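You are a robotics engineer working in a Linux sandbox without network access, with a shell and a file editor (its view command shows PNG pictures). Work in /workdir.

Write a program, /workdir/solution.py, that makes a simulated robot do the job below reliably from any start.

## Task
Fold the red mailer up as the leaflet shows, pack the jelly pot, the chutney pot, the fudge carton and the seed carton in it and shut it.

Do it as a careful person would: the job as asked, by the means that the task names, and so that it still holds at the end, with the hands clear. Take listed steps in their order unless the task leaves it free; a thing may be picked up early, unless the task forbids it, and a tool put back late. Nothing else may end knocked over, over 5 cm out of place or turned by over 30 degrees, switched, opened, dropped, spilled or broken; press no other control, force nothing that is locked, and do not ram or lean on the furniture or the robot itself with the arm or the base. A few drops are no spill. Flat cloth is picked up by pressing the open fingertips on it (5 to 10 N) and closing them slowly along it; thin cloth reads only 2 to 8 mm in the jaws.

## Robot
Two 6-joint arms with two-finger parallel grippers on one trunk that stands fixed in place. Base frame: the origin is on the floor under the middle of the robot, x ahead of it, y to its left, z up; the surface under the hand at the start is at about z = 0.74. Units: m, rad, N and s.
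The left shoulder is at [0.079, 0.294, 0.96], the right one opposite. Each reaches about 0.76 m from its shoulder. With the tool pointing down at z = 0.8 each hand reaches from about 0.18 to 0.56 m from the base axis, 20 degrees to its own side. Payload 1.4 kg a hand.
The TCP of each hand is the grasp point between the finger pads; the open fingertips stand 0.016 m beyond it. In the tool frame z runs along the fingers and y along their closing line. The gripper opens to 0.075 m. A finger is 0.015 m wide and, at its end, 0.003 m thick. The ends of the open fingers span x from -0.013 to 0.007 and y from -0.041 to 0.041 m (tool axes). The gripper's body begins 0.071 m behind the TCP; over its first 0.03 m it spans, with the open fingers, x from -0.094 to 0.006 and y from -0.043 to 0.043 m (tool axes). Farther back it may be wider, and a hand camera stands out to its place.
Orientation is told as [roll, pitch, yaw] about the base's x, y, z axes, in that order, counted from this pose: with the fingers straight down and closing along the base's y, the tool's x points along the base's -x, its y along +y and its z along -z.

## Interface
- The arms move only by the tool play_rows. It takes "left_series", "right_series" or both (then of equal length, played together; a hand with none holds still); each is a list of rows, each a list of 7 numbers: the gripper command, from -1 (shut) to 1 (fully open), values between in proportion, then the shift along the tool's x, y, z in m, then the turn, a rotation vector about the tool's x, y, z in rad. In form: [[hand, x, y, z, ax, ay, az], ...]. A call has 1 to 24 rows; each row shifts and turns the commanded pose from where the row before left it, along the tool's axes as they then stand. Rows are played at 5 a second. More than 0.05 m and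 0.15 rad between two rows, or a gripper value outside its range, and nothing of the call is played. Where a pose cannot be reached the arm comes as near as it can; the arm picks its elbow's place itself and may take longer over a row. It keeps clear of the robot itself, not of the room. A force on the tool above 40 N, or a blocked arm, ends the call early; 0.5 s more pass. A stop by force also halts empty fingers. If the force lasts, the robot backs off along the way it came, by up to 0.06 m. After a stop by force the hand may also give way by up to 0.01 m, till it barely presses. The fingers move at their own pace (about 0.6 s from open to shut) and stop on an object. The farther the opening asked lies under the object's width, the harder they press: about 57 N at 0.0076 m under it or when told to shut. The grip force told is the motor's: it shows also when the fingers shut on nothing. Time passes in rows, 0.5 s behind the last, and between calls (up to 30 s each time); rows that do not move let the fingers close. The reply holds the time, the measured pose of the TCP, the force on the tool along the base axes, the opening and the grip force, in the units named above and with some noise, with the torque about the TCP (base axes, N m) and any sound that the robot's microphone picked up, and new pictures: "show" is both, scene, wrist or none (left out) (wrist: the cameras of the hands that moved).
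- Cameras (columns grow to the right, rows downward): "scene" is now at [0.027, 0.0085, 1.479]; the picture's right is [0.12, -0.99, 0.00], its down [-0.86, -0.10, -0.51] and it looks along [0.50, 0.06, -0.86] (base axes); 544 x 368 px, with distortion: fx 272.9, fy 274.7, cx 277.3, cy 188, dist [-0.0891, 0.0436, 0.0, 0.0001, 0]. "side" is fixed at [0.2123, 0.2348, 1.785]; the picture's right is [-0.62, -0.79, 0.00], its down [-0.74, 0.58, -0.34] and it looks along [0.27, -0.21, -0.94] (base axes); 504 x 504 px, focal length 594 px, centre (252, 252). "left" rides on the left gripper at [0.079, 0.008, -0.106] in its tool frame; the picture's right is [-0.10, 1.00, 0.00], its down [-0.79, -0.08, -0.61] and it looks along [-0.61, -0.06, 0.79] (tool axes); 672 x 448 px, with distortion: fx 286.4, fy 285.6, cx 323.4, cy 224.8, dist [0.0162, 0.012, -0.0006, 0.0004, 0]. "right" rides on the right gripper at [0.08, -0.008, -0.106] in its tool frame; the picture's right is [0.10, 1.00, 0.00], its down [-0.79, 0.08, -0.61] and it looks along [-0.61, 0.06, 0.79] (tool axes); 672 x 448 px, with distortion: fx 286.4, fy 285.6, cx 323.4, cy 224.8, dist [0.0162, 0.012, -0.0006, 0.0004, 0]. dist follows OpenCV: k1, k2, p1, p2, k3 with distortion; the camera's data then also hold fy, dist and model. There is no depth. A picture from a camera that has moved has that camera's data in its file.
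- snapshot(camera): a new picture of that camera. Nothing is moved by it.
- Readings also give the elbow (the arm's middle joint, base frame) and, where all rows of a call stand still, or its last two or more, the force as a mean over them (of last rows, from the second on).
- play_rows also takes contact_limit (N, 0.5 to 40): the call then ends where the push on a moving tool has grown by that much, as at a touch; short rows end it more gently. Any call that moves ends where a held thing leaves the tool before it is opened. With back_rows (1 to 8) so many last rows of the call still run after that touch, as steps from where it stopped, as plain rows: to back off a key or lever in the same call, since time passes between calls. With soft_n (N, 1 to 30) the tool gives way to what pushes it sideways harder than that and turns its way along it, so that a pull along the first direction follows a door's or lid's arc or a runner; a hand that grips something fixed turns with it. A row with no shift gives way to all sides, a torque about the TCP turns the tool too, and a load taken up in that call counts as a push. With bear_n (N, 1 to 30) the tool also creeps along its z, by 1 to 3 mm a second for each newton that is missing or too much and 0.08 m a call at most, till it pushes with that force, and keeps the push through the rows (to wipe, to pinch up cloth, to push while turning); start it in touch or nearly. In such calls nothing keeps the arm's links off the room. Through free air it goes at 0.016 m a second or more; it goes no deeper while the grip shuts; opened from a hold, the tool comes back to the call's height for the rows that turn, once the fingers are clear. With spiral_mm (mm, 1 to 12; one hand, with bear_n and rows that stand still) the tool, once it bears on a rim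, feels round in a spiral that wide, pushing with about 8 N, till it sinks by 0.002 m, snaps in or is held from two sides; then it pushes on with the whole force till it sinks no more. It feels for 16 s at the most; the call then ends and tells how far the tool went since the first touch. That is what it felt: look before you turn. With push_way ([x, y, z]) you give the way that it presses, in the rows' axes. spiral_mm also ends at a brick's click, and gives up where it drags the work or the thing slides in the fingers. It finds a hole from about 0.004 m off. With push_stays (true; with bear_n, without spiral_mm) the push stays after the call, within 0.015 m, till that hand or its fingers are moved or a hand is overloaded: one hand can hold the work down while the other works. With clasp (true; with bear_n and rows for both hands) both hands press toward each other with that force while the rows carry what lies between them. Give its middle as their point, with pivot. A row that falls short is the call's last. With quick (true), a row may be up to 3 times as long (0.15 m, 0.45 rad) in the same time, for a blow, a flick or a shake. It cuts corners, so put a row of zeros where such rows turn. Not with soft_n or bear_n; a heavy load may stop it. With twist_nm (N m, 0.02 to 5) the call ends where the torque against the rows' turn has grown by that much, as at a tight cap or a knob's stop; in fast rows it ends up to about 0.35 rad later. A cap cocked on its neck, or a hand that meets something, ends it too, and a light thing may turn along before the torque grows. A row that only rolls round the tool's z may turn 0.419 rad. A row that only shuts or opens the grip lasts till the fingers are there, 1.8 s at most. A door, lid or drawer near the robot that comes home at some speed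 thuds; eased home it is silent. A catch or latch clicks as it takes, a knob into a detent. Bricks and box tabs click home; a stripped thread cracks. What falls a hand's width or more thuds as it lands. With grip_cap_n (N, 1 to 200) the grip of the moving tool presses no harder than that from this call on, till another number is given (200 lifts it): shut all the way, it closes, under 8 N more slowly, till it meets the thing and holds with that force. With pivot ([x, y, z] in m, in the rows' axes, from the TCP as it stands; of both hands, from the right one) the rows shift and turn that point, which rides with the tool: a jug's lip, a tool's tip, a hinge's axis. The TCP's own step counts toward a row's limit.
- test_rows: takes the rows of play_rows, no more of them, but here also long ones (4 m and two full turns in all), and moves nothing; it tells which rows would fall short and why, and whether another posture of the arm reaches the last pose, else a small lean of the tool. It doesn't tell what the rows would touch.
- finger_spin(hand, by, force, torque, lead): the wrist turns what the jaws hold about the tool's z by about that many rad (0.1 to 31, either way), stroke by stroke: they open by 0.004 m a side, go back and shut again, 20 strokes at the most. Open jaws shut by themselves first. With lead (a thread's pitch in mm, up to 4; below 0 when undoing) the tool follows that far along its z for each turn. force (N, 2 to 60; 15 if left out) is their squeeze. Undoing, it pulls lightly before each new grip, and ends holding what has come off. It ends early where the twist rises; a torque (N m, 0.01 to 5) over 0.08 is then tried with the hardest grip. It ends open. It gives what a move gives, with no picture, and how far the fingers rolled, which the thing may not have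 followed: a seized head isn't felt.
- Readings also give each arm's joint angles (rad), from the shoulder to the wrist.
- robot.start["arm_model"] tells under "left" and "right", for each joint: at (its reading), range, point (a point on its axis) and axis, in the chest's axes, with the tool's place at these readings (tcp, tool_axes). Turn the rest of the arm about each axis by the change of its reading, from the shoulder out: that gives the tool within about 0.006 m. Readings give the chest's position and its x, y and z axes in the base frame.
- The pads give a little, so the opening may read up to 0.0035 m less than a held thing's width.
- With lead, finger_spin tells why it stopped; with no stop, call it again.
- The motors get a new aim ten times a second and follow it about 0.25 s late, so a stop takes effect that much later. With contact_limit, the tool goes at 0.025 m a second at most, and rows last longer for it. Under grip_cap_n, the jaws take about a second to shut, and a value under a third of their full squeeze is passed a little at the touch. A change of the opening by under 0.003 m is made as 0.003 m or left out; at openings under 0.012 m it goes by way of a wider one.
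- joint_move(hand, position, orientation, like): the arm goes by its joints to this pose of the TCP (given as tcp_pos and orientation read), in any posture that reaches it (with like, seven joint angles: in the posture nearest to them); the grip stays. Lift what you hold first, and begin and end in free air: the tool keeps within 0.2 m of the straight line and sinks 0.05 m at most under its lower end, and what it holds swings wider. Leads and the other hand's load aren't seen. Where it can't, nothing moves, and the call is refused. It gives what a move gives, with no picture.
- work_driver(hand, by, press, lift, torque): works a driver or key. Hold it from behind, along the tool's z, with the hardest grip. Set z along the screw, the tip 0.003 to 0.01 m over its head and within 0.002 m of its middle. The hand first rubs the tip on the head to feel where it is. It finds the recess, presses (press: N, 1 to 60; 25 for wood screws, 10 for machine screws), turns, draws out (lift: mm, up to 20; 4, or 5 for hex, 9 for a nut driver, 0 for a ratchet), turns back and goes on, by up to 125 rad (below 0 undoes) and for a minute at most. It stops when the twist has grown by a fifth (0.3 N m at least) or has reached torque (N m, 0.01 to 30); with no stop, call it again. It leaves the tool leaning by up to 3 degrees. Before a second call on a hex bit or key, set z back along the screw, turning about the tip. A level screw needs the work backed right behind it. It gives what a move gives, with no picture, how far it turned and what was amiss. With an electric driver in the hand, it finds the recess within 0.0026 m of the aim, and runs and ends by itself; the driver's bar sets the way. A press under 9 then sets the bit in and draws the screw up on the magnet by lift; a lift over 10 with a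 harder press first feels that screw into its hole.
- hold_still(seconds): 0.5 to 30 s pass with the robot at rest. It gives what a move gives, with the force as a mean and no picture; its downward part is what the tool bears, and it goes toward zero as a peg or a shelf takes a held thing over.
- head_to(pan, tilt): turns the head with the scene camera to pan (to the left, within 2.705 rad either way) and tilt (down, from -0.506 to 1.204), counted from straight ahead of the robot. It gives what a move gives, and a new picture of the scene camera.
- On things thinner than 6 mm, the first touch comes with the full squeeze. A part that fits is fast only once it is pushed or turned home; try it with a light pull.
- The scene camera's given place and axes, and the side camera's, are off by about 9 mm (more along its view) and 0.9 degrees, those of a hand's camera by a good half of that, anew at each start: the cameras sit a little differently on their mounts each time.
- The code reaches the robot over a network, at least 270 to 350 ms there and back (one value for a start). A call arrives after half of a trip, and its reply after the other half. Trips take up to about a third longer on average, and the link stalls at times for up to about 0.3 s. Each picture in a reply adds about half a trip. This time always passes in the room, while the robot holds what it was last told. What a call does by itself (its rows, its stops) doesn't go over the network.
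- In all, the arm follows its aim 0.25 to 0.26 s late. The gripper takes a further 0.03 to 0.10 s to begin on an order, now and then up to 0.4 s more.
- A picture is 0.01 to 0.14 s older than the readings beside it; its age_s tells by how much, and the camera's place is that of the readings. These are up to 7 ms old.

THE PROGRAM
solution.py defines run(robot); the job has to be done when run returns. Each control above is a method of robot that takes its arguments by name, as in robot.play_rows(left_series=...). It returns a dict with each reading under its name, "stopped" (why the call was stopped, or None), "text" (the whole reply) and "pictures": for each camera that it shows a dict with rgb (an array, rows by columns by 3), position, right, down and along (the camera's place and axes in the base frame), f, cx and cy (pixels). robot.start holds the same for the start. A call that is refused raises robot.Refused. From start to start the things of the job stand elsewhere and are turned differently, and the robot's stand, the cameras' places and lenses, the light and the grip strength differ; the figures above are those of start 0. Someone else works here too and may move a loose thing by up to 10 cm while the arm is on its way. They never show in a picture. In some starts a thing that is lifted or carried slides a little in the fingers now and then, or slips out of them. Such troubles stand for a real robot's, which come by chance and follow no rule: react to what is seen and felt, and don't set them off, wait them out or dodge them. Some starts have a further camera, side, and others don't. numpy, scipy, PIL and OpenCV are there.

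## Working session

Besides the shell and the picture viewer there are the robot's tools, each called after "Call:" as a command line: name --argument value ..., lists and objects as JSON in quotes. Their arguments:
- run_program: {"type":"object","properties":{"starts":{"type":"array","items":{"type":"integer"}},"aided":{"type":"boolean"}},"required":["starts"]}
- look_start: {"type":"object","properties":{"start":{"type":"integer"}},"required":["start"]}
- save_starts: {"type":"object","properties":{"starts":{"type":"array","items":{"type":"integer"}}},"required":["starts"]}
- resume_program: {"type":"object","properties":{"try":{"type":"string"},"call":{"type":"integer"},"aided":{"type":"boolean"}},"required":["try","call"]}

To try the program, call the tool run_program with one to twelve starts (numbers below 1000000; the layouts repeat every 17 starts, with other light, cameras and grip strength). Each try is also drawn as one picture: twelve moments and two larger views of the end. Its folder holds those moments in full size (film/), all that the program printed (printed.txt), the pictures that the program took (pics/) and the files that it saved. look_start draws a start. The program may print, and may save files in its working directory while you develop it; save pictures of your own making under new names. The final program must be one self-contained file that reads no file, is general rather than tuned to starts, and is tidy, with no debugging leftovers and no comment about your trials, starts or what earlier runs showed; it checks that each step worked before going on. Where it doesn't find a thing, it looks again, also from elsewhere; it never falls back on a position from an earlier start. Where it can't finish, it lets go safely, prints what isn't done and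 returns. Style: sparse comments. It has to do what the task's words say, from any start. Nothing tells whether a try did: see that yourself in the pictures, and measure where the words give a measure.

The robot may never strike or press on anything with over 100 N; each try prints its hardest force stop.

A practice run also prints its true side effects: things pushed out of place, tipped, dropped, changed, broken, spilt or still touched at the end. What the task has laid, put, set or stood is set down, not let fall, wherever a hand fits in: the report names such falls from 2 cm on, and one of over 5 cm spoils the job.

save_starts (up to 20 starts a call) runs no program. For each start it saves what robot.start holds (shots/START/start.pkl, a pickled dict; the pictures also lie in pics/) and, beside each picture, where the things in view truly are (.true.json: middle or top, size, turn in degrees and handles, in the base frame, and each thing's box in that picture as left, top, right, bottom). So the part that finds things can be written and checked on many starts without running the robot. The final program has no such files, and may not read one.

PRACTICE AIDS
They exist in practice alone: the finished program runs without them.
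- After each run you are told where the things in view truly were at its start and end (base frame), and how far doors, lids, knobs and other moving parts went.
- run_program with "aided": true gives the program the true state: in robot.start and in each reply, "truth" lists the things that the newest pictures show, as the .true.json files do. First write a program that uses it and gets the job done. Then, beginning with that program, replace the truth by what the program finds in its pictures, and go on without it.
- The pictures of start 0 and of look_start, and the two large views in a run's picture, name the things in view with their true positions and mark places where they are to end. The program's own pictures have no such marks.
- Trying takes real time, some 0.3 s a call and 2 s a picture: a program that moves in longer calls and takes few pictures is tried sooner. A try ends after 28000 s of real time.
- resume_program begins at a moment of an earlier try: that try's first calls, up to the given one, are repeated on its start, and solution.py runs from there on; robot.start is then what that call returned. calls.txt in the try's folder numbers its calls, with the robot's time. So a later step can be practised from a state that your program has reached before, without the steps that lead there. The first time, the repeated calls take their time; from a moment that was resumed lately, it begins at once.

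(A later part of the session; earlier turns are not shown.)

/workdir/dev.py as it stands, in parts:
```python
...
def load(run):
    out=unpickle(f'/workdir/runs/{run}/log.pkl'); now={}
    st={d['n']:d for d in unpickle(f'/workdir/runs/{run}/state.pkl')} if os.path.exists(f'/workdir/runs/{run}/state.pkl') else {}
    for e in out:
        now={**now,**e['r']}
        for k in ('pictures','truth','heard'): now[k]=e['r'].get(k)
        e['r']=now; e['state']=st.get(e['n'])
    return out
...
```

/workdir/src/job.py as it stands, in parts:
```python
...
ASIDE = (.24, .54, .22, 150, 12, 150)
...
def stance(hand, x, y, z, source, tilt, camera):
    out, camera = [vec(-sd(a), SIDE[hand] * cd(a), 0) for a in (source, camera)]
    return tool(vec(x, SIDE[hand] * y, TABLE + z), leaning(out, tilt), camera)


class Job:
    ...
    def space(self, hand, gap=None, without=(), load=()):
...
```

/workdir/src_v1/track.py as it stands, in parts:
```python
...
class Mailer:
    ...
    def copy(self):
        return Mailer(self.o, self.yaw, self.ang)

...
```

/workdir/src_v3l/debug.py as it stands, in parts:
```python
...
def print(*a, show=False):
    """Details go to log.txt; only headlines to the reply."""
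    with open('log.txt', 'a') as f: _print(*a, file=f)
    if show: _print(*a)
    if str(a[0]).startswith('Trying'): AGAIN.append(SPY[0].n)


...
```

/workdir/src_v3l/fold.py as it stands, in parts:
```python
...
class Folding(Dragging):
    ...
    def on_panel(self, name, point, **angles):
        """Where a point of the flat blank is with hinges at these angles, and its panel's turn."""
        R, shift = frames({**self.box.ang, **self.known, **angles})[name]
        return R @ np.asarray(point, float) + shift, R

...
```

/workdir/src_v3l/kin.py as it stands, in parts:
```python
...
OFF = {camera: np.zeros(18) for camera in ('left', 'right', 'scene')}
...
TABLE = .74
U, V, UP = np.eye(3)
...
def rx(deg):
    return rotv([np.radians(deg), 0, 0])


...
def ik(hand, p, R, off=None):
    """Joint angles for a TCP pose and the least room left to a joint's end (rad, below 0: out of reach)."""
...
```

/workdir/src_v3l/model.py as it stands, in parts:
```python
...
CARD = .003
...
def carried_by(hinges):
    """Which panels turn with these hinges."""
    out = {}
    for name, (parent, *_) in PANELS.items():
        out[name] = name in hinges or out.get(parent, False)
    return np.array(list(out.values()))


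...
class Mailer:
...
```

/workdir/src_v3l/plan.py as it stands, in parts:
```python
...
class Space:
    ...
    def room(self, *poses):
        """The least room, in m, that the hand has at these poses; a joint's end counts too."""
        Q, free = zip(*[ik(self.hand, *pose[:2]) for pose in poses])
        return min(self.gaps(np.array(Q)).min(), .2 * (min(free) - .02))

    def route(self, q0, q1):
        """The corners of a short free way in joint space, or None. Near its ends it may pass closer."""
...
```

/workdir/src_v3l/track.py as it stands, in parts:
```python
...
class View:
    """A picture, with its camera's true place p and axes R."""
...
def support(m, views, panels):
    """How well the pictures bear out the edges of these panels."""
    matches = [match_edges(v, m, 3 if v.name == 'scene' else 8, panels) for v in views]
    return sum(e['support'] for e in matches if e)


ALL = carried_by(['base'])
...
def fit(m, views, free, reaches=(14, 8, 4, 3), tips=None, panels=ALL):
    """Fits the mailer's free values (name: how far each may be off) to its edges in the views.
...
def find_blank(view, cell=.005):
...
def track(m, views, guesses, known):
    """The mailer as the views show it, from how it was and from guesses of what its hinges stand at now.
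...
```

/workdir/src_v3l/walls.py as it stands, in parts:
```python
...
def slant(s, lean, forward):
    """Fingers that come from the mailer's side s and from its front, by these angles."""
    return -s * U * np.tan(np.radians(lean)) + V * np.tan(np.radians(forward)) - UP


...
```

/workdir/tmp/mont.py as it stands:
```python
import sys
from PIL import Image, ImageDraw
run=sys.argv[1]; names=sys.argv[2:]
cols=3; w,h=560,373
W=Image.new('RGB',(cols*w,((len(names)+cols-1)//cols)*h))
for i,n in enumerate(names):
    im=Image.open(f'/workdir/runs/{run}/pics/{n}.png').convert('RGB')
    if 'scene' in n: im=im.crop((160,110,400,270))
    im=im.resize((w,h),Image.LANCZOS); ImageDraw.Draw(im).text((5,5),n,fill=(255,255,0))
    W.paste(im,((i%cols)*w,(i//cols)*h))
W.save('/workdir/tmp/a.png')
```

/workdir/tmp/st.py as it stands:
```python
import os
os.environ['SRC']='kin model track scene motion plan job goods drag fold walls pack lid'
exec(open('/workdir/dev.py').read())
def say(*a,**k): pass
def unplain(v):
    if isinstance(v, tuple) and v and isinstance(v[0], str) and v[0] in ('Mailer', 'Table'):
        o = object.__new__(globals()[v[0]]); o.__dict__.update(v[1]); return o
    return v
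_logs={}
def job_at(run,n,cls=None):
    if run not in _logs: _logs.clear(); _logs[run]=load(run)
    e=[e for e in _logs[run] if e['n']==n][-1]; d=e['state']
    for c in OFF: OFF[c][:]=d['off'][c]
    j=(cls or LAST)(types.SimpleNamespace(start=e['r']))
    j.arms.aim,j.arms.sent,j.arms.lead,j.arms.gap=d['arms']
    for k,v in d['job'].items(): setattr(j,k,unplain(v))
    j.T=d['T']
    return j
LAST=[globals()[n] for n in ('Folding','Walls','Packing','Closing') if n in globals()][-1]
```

```bash
cd /workdir && ls runs/101_start389 runs/101_start389/film; ls runs/101_start389/pics | grep png | tail -42 | tr '\n' ' '; cat mont.py; ./lg 100_start355 sideL sideR | cut -c1-190 | head -30
```

```text
runs/101_start389:
calls.txt
film
film.png
pics
printed.txt
solution.py

runs/101_start389/film:
00_0s.png
01_93s.png
02_174s.png
03_310s.png
04_381s.png
05_508s.png
06_620s.png
07_709s.png
08_795s.png
09_874s.png
10_945s.png
11_1006s.png
309_scene.png 310_left.png 323_scene.png 324_left.png 325_right.png 338_scene.png 339_left.png 340_right.png 359_scene.png 360_left.png 361_right.png 367_scene.png 368_right.png 374_scene.png 375_right.png 388_scene.png 389_left.png 390_right.png 404_scene.png 405_left.png 406_right.png 423_scene.png 424_left.png 425_right.png 431_scene.png 432_right.png 438_scene.png 439_right.png 445_scene.png 446_left.png 447_right.png 459_scene.png 465_scene.png 466_right.png 477_scene.png 485_scene.png 493_scene.png 501_scene.png 509_scene.png 517_scene.png 525_scene.png 533_scene.png import sys
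from PIL import Image, ImageDraw
# mont.py out cols scale files...   (file may have :x0,y0,x1,y1 crop and/or @r rotate 180)
out,cols,sc=sys.argv[1],int(sys.argv[2]),float(sys.argv[3])
ims=[]
for f in sys.argv[4:]:
    rot=f.endswith('@r'); f=f[:-2] if rot else f
    n,*c=f.split(':')
    im=Image.open(n).convert('RGB')
    if c: im=im.crop(tuple(int(x) for x in c[0].split(',')))
    if rot: im=im.rotate(180)
    im=im.resize((int(im.width*sc),int(im.height*sc)),Image.LANCZOS)
    ImageDraw.Draw(im).text((3,3),n.split('/')[-1],fill='yellow'); ims.append(im)
w=max(i.width for i in ims);h=max(i.height for i in ims)
W=Image.new('RGB',(w*cols,h*((len(ims)+cols-1)//cols)))
for k,i in enumerate(ims): W.paste(i,((k%cols)*w,(k//cols)*h))
W.save(out)
== sideL@427
 look#434 d[0 0] y-0.2 sh0.80 0s 
#439 pinch r[100 34 38] F[0 0.2 -0.2] g2 | M[0 0 1] y-1 t0 | front=84 bearR=90 fearL=99
#440 ear held r[100 21 27] F[1 -2.8 -5 ] g2 |  back=89
 look#442 d[-1 3] y0.2 sh0.63 0s 
#446 leant l[72 145 185] F[0.9 1.6 -1.4] g0 r[102 18 27] F[0.8 -2.2 -6.1] g2 | M[-7 15 2] y-10 t0 | lid=-33 tuck=-3 bearR=80
 look#450 d[0 -2] y-0.1 sh0.63 3s bearR=80+10 
#455 tipped l[-244 0 9] F[-0.4 -0.3 0.4] g0 r[112 25 32] F[-0 -1.2 1.8] g2 | M[4 2 10] y-1 t4 | lid=-16 tuck=-2 outerR=3
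#457 down l[-208 1 8] F[1.5 0.3 -1.5] g0 r[109 27 26] F[1.2 -3.6 -4.4] g2 | M[4 5 2] | outerR=1 outerL=7 topL=4 innerL=3
 look#460 d[-0 -2] y0.2 sh0.61 0s bearR=81+8 
 look#464 d[0 -3] y-0.4 sh0.67 0s bearR=82+8 
#464 upright l[-125 2 88] F[1.9 0.4 -2.1] g40 | M[0 3 2] | bearR=82 outerL=84 topL=6 innerL=6
#465 rolled l[-87 -3 32] F[-1.2 -1.5 -1.5] g40 | M[0 3 1] | fearL=92 outerL=89 topL=93 innerL=42
#466 deep l[-92 -2 14] F[-0.2 -0.6 -0.8] g27 | M[0 2 1] | fearL=90 topL=97 innerL=63
#467 squeeze 0.028 l[-92 -1 14] F[-0.3 -0.3 1.2] g27 | M[0 3 2] | 
#468 squeeze 0.022 l[-97 0 16] F[0.3 0.4 -0.8] g22 | M[0 3 2] | topL=71 innerL=103
#469 squeeze 0.016 l[-97 0 14] F[-0 0 -0.1] g16 | M[0 3 2] | 
#470 squeeze 0.011 l[-97 0 14] F[0 0.1 -0.3] g14 | M[0 3 1] | 
#471 squeeze 0 l[-106 1 14] F[1.2 0.1 -1.2] g9 | M[-6 2 2] y-1 t0 | bearR=80 innerL=108
#472 squeeze 0 l[-106 1 15] F[0.3 -0.1 -0.2] g8 | M[-6 2 2] y-1 t0 | topL=74 innerL=107
 >>#473 ['heard: click, click']
#474 dragged l[-107 2 7] F[-0.5 3.8 -14.7] g9 | M[-6 2 1] y-1 t0 | topL=81 innerL=100
 look#479 d[0 -1] y-0.2 sh0.59 1s bearR=80+8 outerL=90+9 topL=81-13 fearL=90+10 
#479 let go l[-101 -34 72] F[-0.2 -1 1.6] g32 |  
 look#483 d[-0 -1] y-0.2 sh0.65 0s bearR=80+8 fearL=90+9 
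#486 press l[-93 -12 60] F[0 0.1 -21.2] g0 |  topL=94 innerL=86
#487 seated l[-93 -12 60] F[0 0.1 -21.1] g0 |  
 look#491 d[-1 -1] y-0.1 sh0.57 1s bearR=80+8 innerL=86+8 outerL=90+8 topL=93-7 fearL=90+8 
== sideR@492
```

```bash
cd /workdir && P=runs/101_start389/pics; python3 mont.py tmp/a.png 3 0.75 $P/423_scene.png $P/431_scene.png $P/438_scene.png $P/445_scene.png $P/477_scene.png $P/533_scene.png runs/101_start389/film/07_709s.png runs/101_start389/film/08_795s.png runs/101_start389/film/11_1006s.png; python3 -c "
from PIL import Image; print(Image.open('/workdir/tmp/a.png').size)"
```

```text
(1440, 900)
```

View /workdir/tmp/a.png

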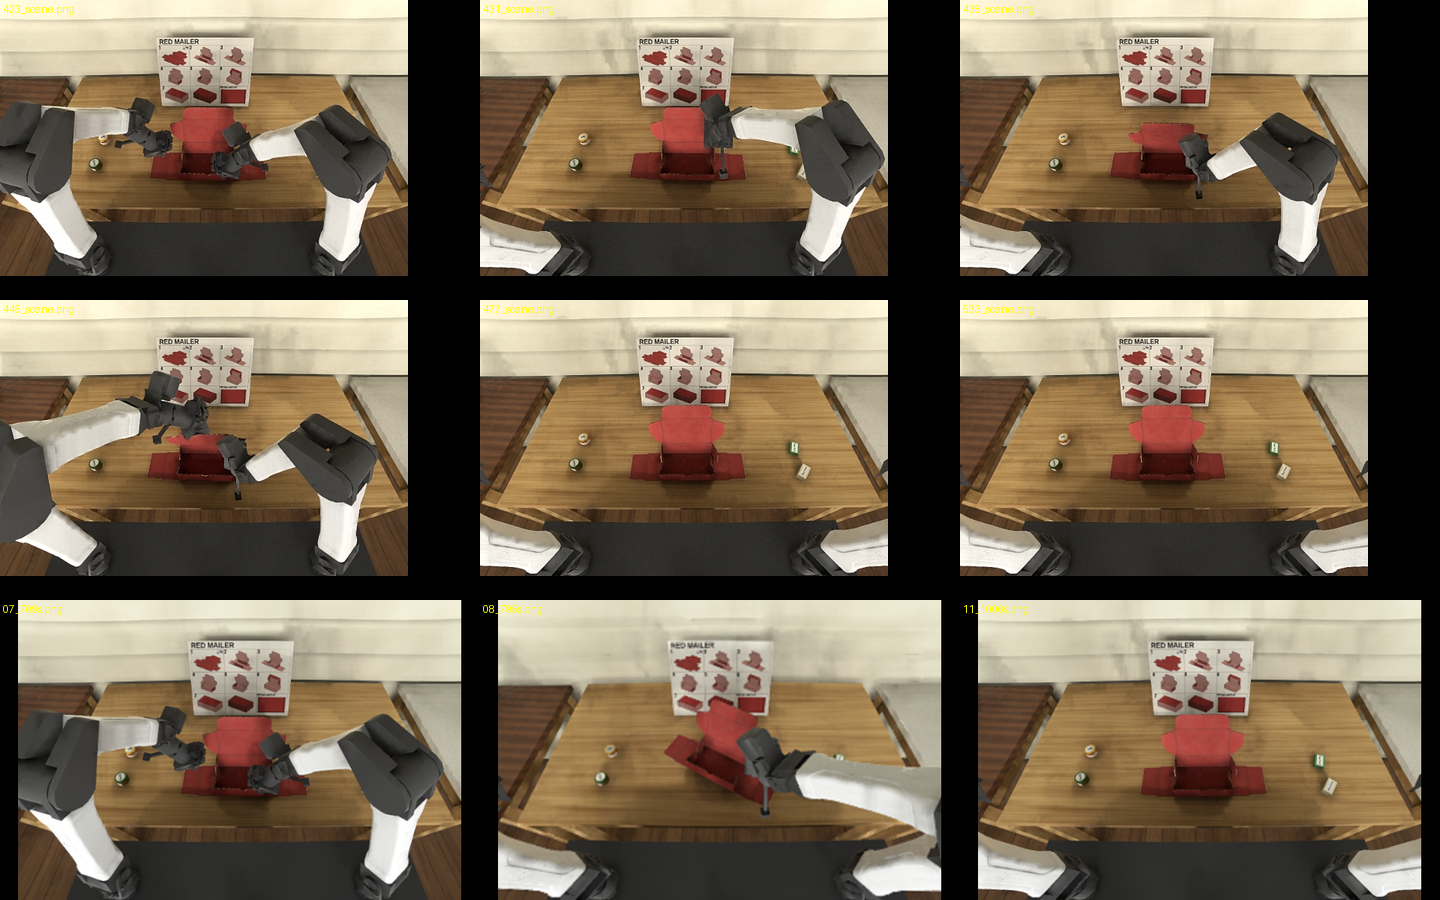

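```bash
cd /workdir && cat src/track.py | sed -n 1,306p; cat runs/101_start389/pics/438_scene.json; ls runs/101_start389/pics | grep scene.png | head -8
```

```text
def hand_hulls(p, R, gap):
    """Convex pieces that cover a gripper with its camera."""
    out = []
    for s in (-1, 1):
        rings = [[(x, s * (gap / 2 + y), z) for x in xs for y in (0, thick)] for xs, thick, z in
                 (((.006, -.005), .003, .016), ((.006, -.028), .008, -.008), ((.006, -.075), .028, -.06))]
        out += [rings[0] + rings[1], rings[1] + rings[2]]
    wide = max(.045, gap / 2 + .028)
    for xs, ys, zs in (((-.1, .008), (-wide, wide), (-.092, -.056)), ((-.075, -.013), (-.031, .031), (-.2, -.09)),
                       ((.07, .105), (-.022, .022), (-.135, -.1)), ((-.02, .08), (-.012, .012), (-.14, -.118))):
        out.append([(x, y, z) for x in xs for y in ys for z in zs])
    return [p + np.array(h) @ R.T for h in out]


def arm_hulls(hand, q):
    links = fk(hand, q, True)[2]
    ball = np.array([(x, y, z) for x in (-1, 0, 1) for y in (-1, 0, 1) for z in (-1, 0, 1) if x or y or z], float)
    ball /= np.linalg.norm(ball, axis=1, keepdims=True)
    return [np.r_[links[i][0] + ball * r, links[j][0] + ball * r] for i, j, r in ((1, 2, .06), (2, 3, .065), (3, 4, .058), (4, 6, .045))]


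def redness(c):
    return np.log((c[..., 0] + 6) / (c[..., 1] + 6))


class View:
    """A picture, with its camera's true place p and axes R."""

    def __init__(self, name, pic, arms):
        self.name, self.rgb = name, np.asarray(pic['rgb'])
        self.img = cv2.GaussianBlur(self.rgb.astype(np.float32), (0, 0), .6)
        self.h, self.w = self.rgb.shape[:2]
        self.f = vec(pic['f'], pic.get('fy', pic['f']))
        self.c = vec(pic['cx'], pic['cy']) - .5
        self.k = np.array(pic.get('dist', np.zeros(5)), float)
        self.arms = {h: (arms.joints(h), arms.opening(h)) for h in SIDE}
        p, R = np.array(pic['position'], float), Rot.from_matrix(np.c_[pic['right'], pic['down'], pic['along']]).as_matrix()
        o, A = arms.reading(name) if name in SIDE else (0, np.eye(3))
        self.told = A.T @ (p - o), A.T @ R
        self.refresh()

    def mount(self, off):
        p, R = self.told
        return p + R @ off[:3], R @ rotv(off[3:6])

    def camera(self, off):
        p, R = self.mount(off)
        o, A = fk(self.name, self.arms[self.name][0], off=off) if self.name in SIDE else (0, np.eye(3))
        return o + A @ p, A @ R

    def refresh(self):
        """Places the camera, and marks as blind what the robot hides."""
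        self.p, self.R = self.camera(OFF[self.name])
        mask = np.zeros((self.h, self.w), np.uint8)
        for hand, (q, gap) in self.arms.items():
            hulls = hand_hulls(*fk(hand, q), gap)
            for hull in hulls[:5] if hand == self.name else hulls + arm_hulls(hand, q):
                Q = (hull - self.p) @ self.R
                if (Q[:, 2] > .02).sum() > 2:
                    px = np.clip(self.pixels(Q[Q[:, 2] > .02]), -3000, 3000)
                    cv2.fillConvexPoly(mask, cv2.convexHull(px.astype(np.int32)), 1)
        self.blind = cv2.dilate(mask, np.ones((9, 9), np.uint8))

    def pixels(self, Q):
        xy = Q[..., :2] / np.maximum(Q[..., 2:], 1e-3)
        r2 = np.minimum((xy ** 2).sum(-1, keepdims=True), 3.)
        k1, k2, p1, p2, k3 = self.k
        tang = 2 * xy * (xy @ vec(p2, p1))[..., None] + r2 * vec(p2, p1)
        return (xy * (1 + r2 * (k1 + r2 * (k2 + r2 * k3))) + tang) * self.f + self.c

    def project(self, P):
        return self.pixels((P - self.p) @ self.R)

    def sample(self, px, img=None):
        grid = px.astype(np.float32).reshape(len(px), -1, 2)
        img = self.img if img is None else img
        out = cv2.remap(img, grid, None, cv2.INTER_LINEAR, borderMode=cv2.BORDER_CONSTANT, borderValue=(1, 1, 1))
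        return out.reshape(px.shape[:-1] + img.shape[2:])

    def sees(self, px):
        return self.sample(px, self.blind) == 0


def visible_edges(view, m, panels):
    """The edge points that the view shows: panel, place on the blank, pixel, normal, pixels between points,
    and whether more card lies behind."""
    F, eye, bend = frames(m.ang), m.local(view.p), np.r_[0, [m.ang[n] for n in NAMES[1:]]][EDGE_HINGE]
    k = np.flatnonzero(panels[EDGE_PANEL] & ((EDGE_HINGE == 0) | (np.abs(bend) > 25)))
    panel, out = EDGE_PANEL[k], EDGE_OUT[k]
    up = np.array([(F[n][0].T @ (eye - F[n][1]))[2] > CARD / 2 for n in NAMES])[panel]
    flat = EDGE_AT[k] + CARD * np.outer(up, UP) + out * (.0024 * (.5 - up) * sd(bend[k]))[:, None]
    P, beyond, further = [folded(F, panel, flat + d) for d in (0, .001 * out, .004 * np.cross(UP, out))]
    px = view.project(m.world(P))
    across, along = view.project(m.world(beyond)) - px, view.project(m.world(further)) - px
    size = np.linalg.norm(along, axis=1) + 1e-9
    n = along[:, ::-1] * (1, -1) / size[:, None]
    width = (n * across).sum(1)
    ok = np.flatnonzero(view.sees(px) & (np.abs(width) > .03 * size) & ((m.world(P) - view.p) @ view.R[:, 2] > .04))
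    hit = first_hit(F, eye, beyond[ok], panel[ok])
    ok, backed = ok[hit > .999], np.isfinite(hit[hit > .999])
    return panel[ok], flat[ok], px[ok], (n * np.sign(width)[:, None])[ok], size[ok], backed


def match_edges(view, m, reach, panels):
    """Looks across each visible edge for the end of the red or, with card behind it, for a step in the shade."""
    panel, flat, px, n, size, backed = visible_edges(view, m, panels)
    if not len(panel):
        return None
    s = np.arange(-reach - 4, reach + 4.1, .5)
    col = view.sample(px[:, None] + s[:, None] * n[:, None])
    red, shade = np.cumsum([np.clip((redness(col) - RED) / .25 + .5, 0, 1), np.log(col[..., 0] + 6)], 2)
    i = np.arange(8, len(s) - 8)
    within = (red[:, i - 1] - red[:, i - 7]) / 6
    step = np.abs(shade[:, i + 4] - shade[:, i] - shade[:, i - 1] + shade[:, i - 5]) / 4
    score = within - (red[:, i + 3] - red[:, i]) / 3
    score = np.maximum(score, backed[:, None] * within * .9 * np.tanh(step / .2))
    near = score * np.exp(-.25 * (s[i] / max(reach, 3)) ** 2)
    k, best = np.arange(len(panel)), near.argmax(1)
    j = i[best]
    a, b = col[k, j - 5], col[k, j + 4]
    mix = ((col[k[:, None], j[:, None] + np.arange(-5, 5)] - b[:, None]) * (a - b)[:, None]).sum(2)
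    mix = np.clip(mix / (((a - b) ** 2).sum(1)[:, None] + 1e-6), 0, 1)
    found = px + (s[j] - 2.75 + .5 * mix.sum(1))[:, None] * n
    good = (score[k, best] > .5) & view.sees(found + 3 * n)
    close = (score * np.exp(-.5 * (s[i] / np.clip(size / 2, 1.2, 5)[:, None]) ** 2)).max(1)
    support = (close - .4 - .6 * (1 - within.max(1))) @ np.minimum(size / 4, 1)
    return dict(panel=panel[good], flat=flat[good], px=found[good], n=n[good], tried=panel, support=support)


def support(m, views, panels):
    """How well the pictures bear out the edges of these panels."""
    matches = [match_edges(v, m, 3 if v.name == 'scene' else 8, panels) for v in views]
    return sum(e['support'] for e in matches if e)


ALL = carried_by(['base'])
RED = .6
SURE = .5
APEX = vec(.006, .0012, .016)
OFF_SD = np.r_[.007, .007, .009, np.radians([.6, .6, .6, .7, .5, .6, 2, 2, 2.3]), .007, .005, .003, np.radians([.15, .15, .1])]
JITTER_SD = np.r_[[.0008] * 3, np.radians([.16] * 3)]


def fingertips(views):
    """The pixels of a hand's two open fingertips: the tops of what stays grey in all its pictures."""
    view, out = views[0], []
    warm = np.mean([v.img[..., 0] - .6 * v.img[..., 2] for v in views], 0)
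    for guess in view.pixels((open_tips(view) - view.told[0]) @ view.told[1]):
        corner = guess.astype(int) - (55, 60)
        crop = warm[corner[1]:corner[1] + 130, corner[0]:corner[0] + 110]
        level = np.percentile(crop, (4, 70)).mean()
        fine = cv2.resize(crop, None, fx=4, fy=4, interpolation=cv2.INTER_CUBIC) < level
        parts = cv2.connectedComponents(fine.astype(np.uint8))[1]
        body = parts == np.bincount(parts[-8:][fine[-8:]], minlength=2).argmax()
        top = np.argmax(body.sum(1) >= 8)
        if top < 8 or not 8 < body[top + 24:top + 25].sum() < 80:
            return None
        out.append(corner + (vec(np.nonzero(body[top:top + 12])[1].mean() + .5, top) / 4 - .5))
    return np.array(out)


def open_tips(view):
    return np.array([APEX * (1, s, 1) + (0, s * view.arms[view.name][1] / 2, 0) for s in (-1, 1)])


def fit(m, views, free, reaches=(14, 8, 4, 3), tips=None, panels=ALL):
    """Fits the mailer's free values (name: how far each may be off) to its edges in the views.
    With tips, each hand's fingertip pixels, it also fits OFF."""
    cameras = [] if tips is None else sorted({v.name for v in views})
    n, k = len(free), len(free) + 18 * len(cameras)
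    sigma = np.r_[list(free.values()), np.tile(OFF_SD, len(cameras)), np.tile(JITTER_SD, len(views))]
    x, eye = np.zeros(len(sigma)), np.eye(len(sigma))
    at = {name: np.arange(18) + n + 18 * i for i, name in enumerate(cameras)}
    for name in cameras:
        x[at[name]] = OFF[name]

    def mailer(x):
        return m.moved(**dict(zip(free, x)))

    def aim(i, x):
        v, y = views[i], x[k + 6 * i:k + 6 * i + 6]
        p, R = v.camera(x[at[v.name]] if cameras else OFF[v.name])
        return p + R @ (y[:3] - np.cross(y[3:], (0, 0, .14))), R @ rotv(y[3:])

    def miss(v, e, P, p, R):
        return ((v.pixels((P - p) @ R) - e['px']) * e['n']).sum(1)

    def tip_miss(v, x):
        p, R = v.mount(x[at[v.name]])
        return (v.pixels((open_tips(v) - p) @ R) - tips[v.name]).ravel()

    for reach in reaches:
        for i, v in enumerate(views):
            if cameras:
                OFF[v.name][:] = x[at[v.name]]
                v.refresh()
            v.p, v.R = aim(i, x)
            v.edges = match_edges(v, mailer(x), reach, panels)
        for scale in (reach / 2, reach / 4, max(reach / 8, .6)):
            H, g = np.diag(1 / sigma ** 2), x / sigma ** 2
            shapes = [(s, frames(s.ang)) for s in [mailer(x)] + [mailer(x + eye[j] * sigma[j] * 1e-3) for j in range(n)]]
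            for i, v in enumerate(views):
                if v.edges and len(v.edges['px']):
                    e, own = v.edges, np.r_[at.get(v.name, []), k + 6 * i + np.arange(6)].astype(int)
                    P, *others = [s.world(folded(F, e['panel'], e['flat'])) for s, F in shapes]
                    here = aim(i, x)
                    r = e['miss'] = miss(v, e, P, *here)
                    J = [miss(v, e, Q, *here) for Q in others] + [miss(v, e, P, *aim(i, x + eye[j] * sigma[j] * 1e-3)) for j in own]
                    own = np.r_[np.arange(n), own]
                    J = (np.array(J) - r).T / (sigma[own] * 1e-3)
                    w = 1 / (1 + (r / scale) ** 2) ** 2 / max(2 * scale, 2.5) ** 2
                    H[np.ix_(own, own)] += J.T @ (J * w[:, None])
                    g[own] += J.T @ (r * w)
            for name in tips or ():
                v, own = next(v for v in views if v.name == name), at[name]
                r = tip_miss(v, x)
                J = (np.array([tip_miss(v, x + eye[j] * sigma[j] * 1e-3) for j in own]) - r).T / (sigma[own] * 1e-3)
                H[np.ix_(own, own)] += J.T @ J / 1.2 ** 2
                g[own] += J.T @ r / 1.2 ** 2
            x = x - np.linalg.solve(H, g)
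    for name in cameras:
        OFF[name][:] = x[at[name]]
    out = mailer(x)
    out.spread = dict(zip(free, np.sqrt(np.diag(np.linalg.inv(H)))))
    out.hits, out.tried = np.zeros(len(NAMES)), np.zeros(len(NAMES))
    for i, v in enumerate(views):
        v.jitter = x[k + 6 * i:k + 6 * i + 6]  #D
        if v.edges and len(v.edges['px']):
            out.hits += np.bincount(v.edges['panel'][np.abs(v.edges['miss']) < 1.5], minlength=len(NAMES))
            out.tried += np.bincount(v.edges['tried'], minlength=len(NAMES))
    out.share = out.hits.sum() / max(out.tried.sum(), 100)
    return out


def top_view(view, xs, ys, z):
    """The picture laid on a level, rows along x and columns along y, and where it shows that level."""
    px = view.project(np.stack(np.broadcast_arrays(xs[:, None], ys, z), -1))
    return view.sample(px), view.sees(px)


def find_blank(view, cell=.005):
    xs, ys = np.arange(-.1, .95, cell), np.arange(-.65, .65, cell)
    colour, seen = top_view(view, xs, ys, TABLE + CARD)
    red = (np.where(redness(colour) > RED, 1, -1) * seen).astype(np.float32)
    best, half = (0, None), int(.32 / cell)
    for yaw in range(-180, 180, 4):
        shape = np.zeros((2 * half + 1,) * 2, np.uint8)
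        for *_, poly in PANELS.values():
            cv2.fillPoly(shape, [np.round((poly @ rz(yaw)[:2, :2].T)[:, ::-1] / cell + half).astype(np.int32)], 1)
        weights = 2. * shape - cv2.dilate(shape, np.ones((9, 9), np.uint8))
        _, score, _, (j, i) = cv2.minMaxLoc(cv2.matchTemplate(red, weights.astype(np.float32), cv2.TM_CCORR))
        if score / np.abs(weights).sum() > best[0]:
            best = score / np.abs(weights).sum(), Mailer((xs[i + half], ys[j + half], TABLE), yaw)
    return best[1] if best[0] > .45 else None


def adjust(m, views, before, expected, known):
    """Seeks the hinges that were worked on between where they stood and where they should stand, then fits all."""
    moved = carried_by(expected)
    if expected:
        m = max((m.moved(**{n: f * (before[n] - a) for n, a in expected.items()}) for f in np.arange(0, 1.01, .1)),
                key=lambda m: support(m, views, moved))
    for name in [name for name in expected if 'top' not in name]:
        panels, low, high = carried_by([name]), *sorted((before[name], expected[name]))
        turns = np.arange(low - 15, min(high + 20, 94 if name in ('front', 'back') else 125), 2 if panels.sum() > 3 else 4) - m.ang[name]
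        m = max((m.moved(**{name: t}) for t in turns),
                key=lambda m: support(m, views, panels) - 3 * np.tanh(abs(m.ang[name] - expected[name]) / 35))
    free = {name: 5 if name in expected or abs(a) > 3 else .7 for name, a in m.ang.items()
            if name in expected or name not in known}
    m = fit(m, views, dict(x=.01, y=.01, yaw=3, **free), (9, 5, 3))
    m.support = support(m, views, ALL)
    return m


def track(m, views, guesses, known):
    """The mailer as the views show it, from how it was and from guesses of what its hinges stand at now.
    It is sought all round if it isn't about where it was."""
    def placed(angles, shift=(), loose=1):
        moved = carried_by(angles)
        guess = Mailer(m.o, m.yaw, {**m.ang, **angles}).moved(*shift)
        return fit(guess, views[:1], dict(x=.01 * loose, y=.01 * loose, yaw=4 * loose), (12, 8, 4)[loose == 1:],
                   panels=ALL if moved.sum() > 8 else ~moved)

    def settled(guess, angles):
        for _ in range(3):
            out = adjust(guess, views, m.ang, angles, known)
            if np.linalg.norm(out.o - guess.o) < .005:
                break
            guess = Mailer(out.o, out.yaw, guess.ang)
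        return out

    def merit(f):
        moved = np.linalg.norm(f.o - m.o)
        return f.support - 150 * moved - 12 * (moved > .012 and f.share < .4)

    found = [settled(placed(angles), angles) for angles in guesses]
    grid = np.arange(-.09, .1, .03)
    for turns, enough in (((0,), SURE), ((-40, -20, 20, 40), .35)):
        for angles in guesses if max(f.share for f in found) < enough else ():
            others = [placed(angles, (x, y, turn), 3) for x in grid for y in grid for turn in turns]
            others.sort(key=lambda o: -support(o, views[:1], ALL))
            others = [o for k, o in enumerate(others) if all(np.linalg.norm(o.o - p.o) > .006 for p in others[:k])]
            found += [settled(o, angles) for o in others[:3]]
    return max(found, key=merit)
{"position": [0.0303, -0.0001, 1.482], "right": [-0.0023, -1.0, 0.0], "down": [-0.8418, 0.0019, -0.5397], "along": [0.5397, -0.0013, -0.8418], "f": 270.5, "cx": 277.3, "cy": 188.0, "fy": 272.3, "dist": [-0.0891, 0.0436, 0.0, 0.0001, 0], "model": "radial", "age_s": 0.097}000_scene.png
004_scene.png
005_scene.png
070_scene.png
071_scene.png
072_scene.png
073_scene.png
091_scene.png
```

```bash
cd /workdir && cat > tmp/r389.py <<'E'
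exec(open('/workdir/tmp/st.py').read())
import json
from PIL import Image
j=job_at('100_start355',427)
offs={c:OFF[c].copy() for c in OFF}
P='/workdir/runs/101_start389/pics/'
def V_(n):
    d=json.load(open(f'{P}{n:03d}_scene.json')); d['rgb']=np.array(Image.open(f'{P}{n:03d}_scene.png').convert('RGB'))
    v=View('scene',d,j.arms); g=v.img; v.blind=cv2.dilate(((np.abs(g[...,0]-g[...,1])<14)).astype(np.uint8),np.ones((5,5),np.uint8)); return v
OFF['scene'][:]=0
v=V_(70); b=find_blank(v); b=fit(b,[v],dict(x=.03,y=.03,yaw=4),(20,12,6,3),{}); print(b.o,b.yaw,b.share,OFF['scene'][:6])
m=Mailer(j.box.o,j.box.yaw,j.box.ang); print({k:round(a) for k,a in m.ang.items()})
for n in (404,423,431,438,445,477,533):
    v=V_(n); best=[]
    for back in (70,78,86,94,102):
        for lid in (-15,0,15,30):
            g=Mailer(m.o,m.yaw,{**m.ang,'back':back,'lid':lid})
            g=fit(g,[v],dict(x=.02,y=.02,yaw=6),(12,8,4),panels=~carried_by(['back']))
            g=fit(g,[v],dict(x=.01,y=.01,yaw=3,back=8,lid=8,tuck=4,bearR=15,bearL=15,fearR=10,fearL=10,wingL=3,wingR=3),(9,5,3))
            best.append((support(g,[v],ALL),g))
    best.sort(key=lambda x:-x[0])
    for s,g in best[:2]: print(n,round(s),g.o[:2].round(3),round(g.yaw,1),round(g.share,2),{k:round(a) for k,a in g.ang.items() if abs(a)>2})
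E
python3 tmp/r389.py
```

```text
[ 0.374 -0.045  0.74 ] -123.97515107096301 0.7289719626168224 [-0.     0.002  0.004 -0.002 -0.001  0.001]
{'base': 0, 'front': 88, 'back': 71, 'lid': 8, 'tuck': 0, 'fearR': 100, 'bearR': 89, 'outerR': 0, 'topR': 0, 'innerR': 0, 'wingR': 0, 'fearL': 101, 'bearL': 92, 'outerL': 0, 'topL': 0, 'innerL': 0, 'wingL': 0}
404 36 [0.382 0.003] -89.9 0.61 {'front': 88, 'back': 68, 'lid': 12, 'fearR': 100, 'bearR': 89, 'fearL': 101, 'bearL': 89}
404 31 [0.382 0.002] -89.9 0.64 {'front': 88, 'back': 73, 'lid': 3, 'fearR': 100, 'bearR': 89, 'fearL': 101, 'bearL': 89}
423 44 [0.382 0.001] -90.8 0.66 {'front': 88, 'back': 67, 'lid': 12, 'fearR': 100, 'bearR': 89, 'fearL': 96, 'bearL': 92}
423 35 [0.382 0.001] -90.9 0.7 {'front': 88, 'back': 72, 'lid': 3, 'fearR': 100, 'bearR': 89, 'fearL': 96, 'bearL': 92}
431 58 [0.384 0.001] -90.9 0.76 {'front': 88, 'back': 68, 'lid': 12, 'fearR': 98, 'bearR': 87, 'fearL': 100, 'bearL': 91}
431 51 [0.384 0.001] -91.0 0.76 {'front': 88, 'back': 73, 'lid': 4, 'fearR': 98, 'bearR': 87, 'fearL': 99, 'bearL': 91}
438 38 [0.386 0.001] -90.9 0.8 {'front': 88, 'back': 89, 'lid': 9, 'fearR': 100, 'bearR': 89, 'fearL': 98, 'bearL': 89}
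438 38 [0.386 0.   ] -90.8 0.81 {'front': 88, 'back': 91, 'lid': 6, 'fearR': 100, 'bearR': 89, 'fearL': 97, 'bearL': 89}
445 28 [0.384 0.011] -91.0 0.69 {'front': 88, 'back': 85, 'lid': 25, 'fearR': 100, 'bearR': 89, 'fearL': 97, 'bearL': 91}
445 27 [0.384 0.011] -91.0 0.71 {'front': 88, 'back': 82, 'lid': 29, 'fearR': 100, 'bearR': 89, 'fearL': 97, 'bearL': 91}
477 72 [0.383 0.003] -89.5 0.7 {'front': 88, 'back': 66, 'lid': 11, 'fearR': 101, 'bearR': 84, 'fearL': 97, 'bearL': 91}
477 59 [0.383 0.003] -89.6 0.68 {'front': 88, 'back': 78, 'lid': -6, 'fearR': 100, 'bearR': 84, 'fearL': 97, 'bearL': 92}
533 71 [0.383 0.003] -89.5 0.72 {'front': 88, 'back': 66, 'lid': 11, 'fearR': 101, 'bearR': 84, 'fearL': 97, 'bearL': 91}
533 58 [0.383 0.003] -89.6 0.71 {'front': 88, 'back': 76, 'lid': -5, 'fearR': 100, 'bearR': 85, 'fearL': 97, 'bearL': 91}
```

```bash
cd /workdir && cat > tmp/r389b.py <<'E'
exec(open('/workdir/tmp/r389.py').read().split("for n in (404")[0])
shut=dict(outerL=90,topL=82,innerL=98); sprung=dict(outerL=58,topL=38,innerL=66)
known={'base':0.,'front':88}
res={}
for prior in ((85,25),(70,8)):
    g=Mailer((.384,.011,TABLE),-91,{**m.ang,'back':prior[0],'lid':prior[1]})
    for n in (459,477,485,493):
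        if n==477: g=Mailer((.39,0,TABLE),-90,g.ang)
        g=track(g,[V_(n)],[shut,sprung,{}] if n!=477 else [{}],known)
        print(prior,n,g.o[:2].round(3),round(g.yaw,1),round(g.share,2),{k:round(a) for k,a in g.ang.items() if abs(a)>2})
    res[prior]=g
for c in OFF: OFF[c][:]=offs[c]
hand='right'; s=1
for prior,g in res.items():
    j.box=g; j.holds={}
    back=min(g.ang['back'],82)
    tip,_=j.on_panel('bearR',(s*.136,.087,CARD/2),back=back,bearR=90)
    pose=j.pose(tip+UP*.05,rx(back-90)@slant(s,0,49),-V)
    q0=ik(hand,*stance(hand,*ASIDE))[0]
    sp=j.space(hand,.045,without=('left',))
    print(prior,'room',round(sp.room(pose),4),'route',sp.route(q0,ik(hand,*pose[:2])[0]) is not None)
E
python3 tmp/r389b.py
```

```text
[ 0.374 -0.045  0.74 ] -123.97515107096301 0.7289719626168224 [-0.     0.002  0.004 -0.002 -0.001  0.001]
{'base': 0, 'front': 88, 'back': 71, 'lid': 8, 'tuck': 0, 'fearR': 100, 'bearR': 89, 'outerR': 0, 'topR': 0, 'innerR': 0, 'wingR': 0, 'fearL': 101, 'bearL': 92, 'outerL': 0, 'topL': 0, 'innerL': 0, 'wingL': 0}
(85, 25) 459 [0.439 0.02 ] -120.2 0.63 {'front': 88, 'back': 84, 'lid': 25, 'fearR': 99, 'bearR': 88, 'fearL': 100, 'bearL': 92}
(85, 25) 477 [0.383 0.002] -89.7 0.5 {'front': 88, 'back': 84, 'lid': 25, 'fearR': 99, 'bearR': 86, 'fearL': 98, 'bearL': 92}
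(85, 25) 485 [0.384 0.002] -90.2 0.51 {'front': 88, 'back': 84, 'lid': 25, 'fearR': 99, 'bearR': 86, 'fearL': 98, 'bearL': 91, 'outerL': -7, 'innerL': 9}
(85, 25) 493 [0.384 0.002] -90.2 0.51 {'front': 88, 'back': 84, 'lid': 25, 'fearR': 99, 'bearR': 85, 'fearL': 98, 'bearL': 91, 'outerL': -7, 'innerL': 9}
(70, 8) 459 [0.44  0.021] -120.3 0.73 {'front': 88, 'back': 71, 'lid': 8, 'fearR': 98, 'bearR': 89, 'fearL': 100, 'bearL': 92, 'outerL': -4, 'innerL': 5}
(70, 8) 477 [0.384 0.003] -89.9 0.69 {'front': 88, 'back': 70, 'lid': 6, 'fearR': 98, 'bearR': 88, 'fearL': 99, 'bearL': 92, 'outerL': -4, 'innerL': 5}
(70, 8) 485 [0.383 0.003] -89.8 0.7 {'front': 88, 'back': 70, 'lid': 5, 'fearR': 98, 'bearR': 87, 'fearL': 99, 'bearL': 91, 'outerL': -4, 'innerL': 6}
(70, 8) 493 [0.383 0.003] -89.7 0.7 {'front': 88, 'back': 70, 'lid': 4, 'fearR': 98, 'bearR': 86, 'fearL': 98, 'bearL': 91, 'outerL': -3, 'innerL': 6}
(85, 25) room -0.002 route False
(70, 8) room 0.0204 route True
```

```bash
cd /workdir && cat src/motion.py; cat tmp/sub.py
```

```text
TIP = vec(0, 0, .016)
OPEN = .075
PLAY = np.radians([.18, .04, .03, .03, .05, .07])
LEAD = np.radians([.17, .6, .4, .28, .37, .3]) + PLAY


def tool(tip, along, camera, at=TIP):
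    """The TCP pose that puts the hand's point `at` on tip, with the fingers along and the camera toward camera."""
    z = unit(along)
    x = unit(camera - z * (z @ camera))
    R = np.c_[x, np.cross(z, x), z]
    return tip - R @ at, R


class Trouble(Exception):
    """The job cannot go on."""


class Mishap(Trouble):
    """A step went wrong and may be tried again."""


class Arms:
    """Plays ways, lists of (position, axes) or (position, axes, opening), leading each joint by its friction."""

    def __init__(self, robot):
        self.robot, self.now, self.clicks = robot, robot.start, 0
        self.aim, self.sent, self.lead, self.trail = {}, {}, {}, {hand: [] for hand in SIDE}
        for hand in SIDE:
            self.anew(hand)
        self.gap = {h: min(OPEN, self.opening(h)) for h in SIDE}

    def anew(self, hand):
        self.lead[hand] = np.zeros(6)
        self.aim[hand], self.sent[hand] = self.pose(hand), self.reading(hand)

    def note(self, reply):
        self.now = reply
        self.clicks += str(reply.get('heard')).count('click')

    def reading(self, hand):
        return (np.array(self.now[hand + '_tcp_pos'], float),
                Rot.from_euler('xyz', self.now[hand + '_orientation']).as_matrix() @ R0)

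    def joints(self, hand):
        return ik(hand, *self.reading(hand), off=AS_TOLD)[0] - PLAY * self.lead[hand] / LEAD

    def pose(self, hand):
        return fk(hand, self.joints(hand))

    def point(self, hand, at=TIP):
        p, R = self.pose(hand)
        return p + R @ at

    def opening(self, hand):
        return self.now[hand + '_finger_gap']

    def _steps(self, ways, step, turn):
        at = {h: (*self.aim[h], self.gap[h]) for h in ways}
        out = {h: [] for h in ways}
        for k in range(max(len(w) for w in ways.values())):
            to = {h: (*w[min(k, len(w) - 1)], at[h][2])[:3] for h, w in ways.items()}
            spin = {h: logr(at[h][1].T @ to[h][1]) for h in ways}
            low = any((p + R @ TIP)[2] < TABLE + .035 for p, R, _ in to.values())
            most = min(step, .017) if low else step
            n = max(max(np.linalg.norm(to[h][0] - at[h][0]) / most, np.linalg.norm(spin[h]) / turn) for h in ways)
            n = max(1, int(np.ceil(n - 1e-6)))
            for h in ways:
                (p, R, _), (p1, R1, gap) = at[h], to[h]
                a, b = p + R @ TIP, p1 + R1 @ TIP
                for f in np.arange(1, n + 1) / n:
                    Rf = R @ rotv(spin[h] * f)
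                    out[h].append((a + (b - a) * f - Rf @ TIP, Rf, gap))
            at = to
        return out

    def _row(self, hand, p, R, gap):
        q = ik(hand, p, R)[0]
        self.lead[hand] = np.clip(self.lead[hand] + np.clip(2 * (q - ik(hand, *self.aim[hand])[0]), -LEAD, LEAD), -LEAD, LEAD)
        (p0, A), (p1, B) = self.sent[hand], fk(hand, q + self.lead[hand], off=AS_TOLD)
        shift, spin = [v * min(1, most / (np.linalg.norm(v) + 1e-9)) for v, most in ((A.T @ (p1 - p0), .049), (logr(A.T @ B), .148))]
        self.aim[hand], self.gap[hand], self.sent[hand] = (p, R), gap, (p0 + A @ shift, A @ rotv(spin))
        return [float(a) for a in (np.clip(2 * gap / OPEN - 1, -1, 1), *shift, *spin)]

    def play(self, ways, step=.033, turn=.125, carrying=False, **options):
        steps, k = self._steps(ways, step, turn), 0
        while k < len(next(iter(steps.values()))):
            series = {h + '_series': [self._row(h, *r) for r in rows[k:k + 24]] for h, rows in steps.items()}
            self.note(self.robot.play_rows(**series, **options))
            k += 24
            why = self.now['stopped'] or 'out of reach' * ('out of reach' in self.now['text'])
            if why:
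                for h in SIDE:
                    if h in ways or f'({h} hand)' in why:
                        self.anew(h)
                emptied = re.search(r'in row (\d+)[^:]*: the held thing left', why)
                if carrying or not emptied:
                    raise Mishap(why.split(';')[0])
                k += int(emptied[1]) - 25
        for h in ways:
            self.trail[h].append((*self.pose(h), self.gap[h]))

    def align(self, hand):
        """Takes the place where the hand hangs in free air for the one that it was sent to."""
        self.aim[hand], self.sent[hand] = self.pose(hand), fk(hand, self.joints(hand) + self.lead[hand], off=AS_TOLD)

    def settle(self, hand, within=.002, **options):
        """Makes up, in free air, for what the hand stands off its aim."""
        for _ in range(2):
            p, R = self.aim[hand]
            if np.linalg.norm(p + R @ TIP - self.point(hand)) > within:
                self.align(hand)
                self.move(hand, (p, R), (p, R), **options)

    def move(self, hand, *way, **options):
        self.play({hand: list(way)}, **options)

    def swing(self, hand, *corners):
        """A way through sets of joint angles, along which the joints turn evenly."""
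        q0, way, self.trail[hand] = ik(hand, *self.aim[hand])[0], [], []
        for q1 in corners:
            Q = np.linspace(q0, q1, 9)
            p, R = fk(hand, Q)
            steps = np.linalg.norm(np.diff(p, axis=0), axis=1) / .031, [np.linalg.norm(logr(A.T @ B)) / .12 for A, B in zip(R, R[1:])]
            way += list(zip(*fk(hand, np.linspace(q0, q1, int(8 * np.max(steps)) + 2)[1:]))) + [fk(hand, q1)]
            q0 = q1
        return way

    def raised(self, hand, by):
        p, R = self.pose(hand)
        return p + UP * by, R

    def lacking(self, hand, tip):
        """The force that would bring the fingertips from where they are to tip."""
        J = jacobian(hand, self.joints(hand), self.point(hand))[:3]
        return np.linalg.solve(J / KP @ J.T + np.eye(3) / 1500, tip - self.point(hand))

    def push(self, hand):
        """The force that the fingertips put on things, from how far the joints lag."""
        q = self.joints(hand)
        trust = 1 / vec(.45, 1.2, .6, .07, .07, .05)
        J = jacobian(hand, q, self.point(hand))[:3].T * trust[:, None]
        return np.linalg.lstsq(J, KP * (ik(hand, *self.sent[hand], off=AS_TOLD)[0] - self.lead[hand] - q) * trust, rcond=None)[0]
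def sub(f,*pairs):
    s=open('/workdir/src/'+f).read()
    for a,b in pairs:
        assert s.count(a)==1,(f,a,s.count(a)); s=s.replace(a,b)
    open('/workdir/src/'+f,'w').write(s)
```

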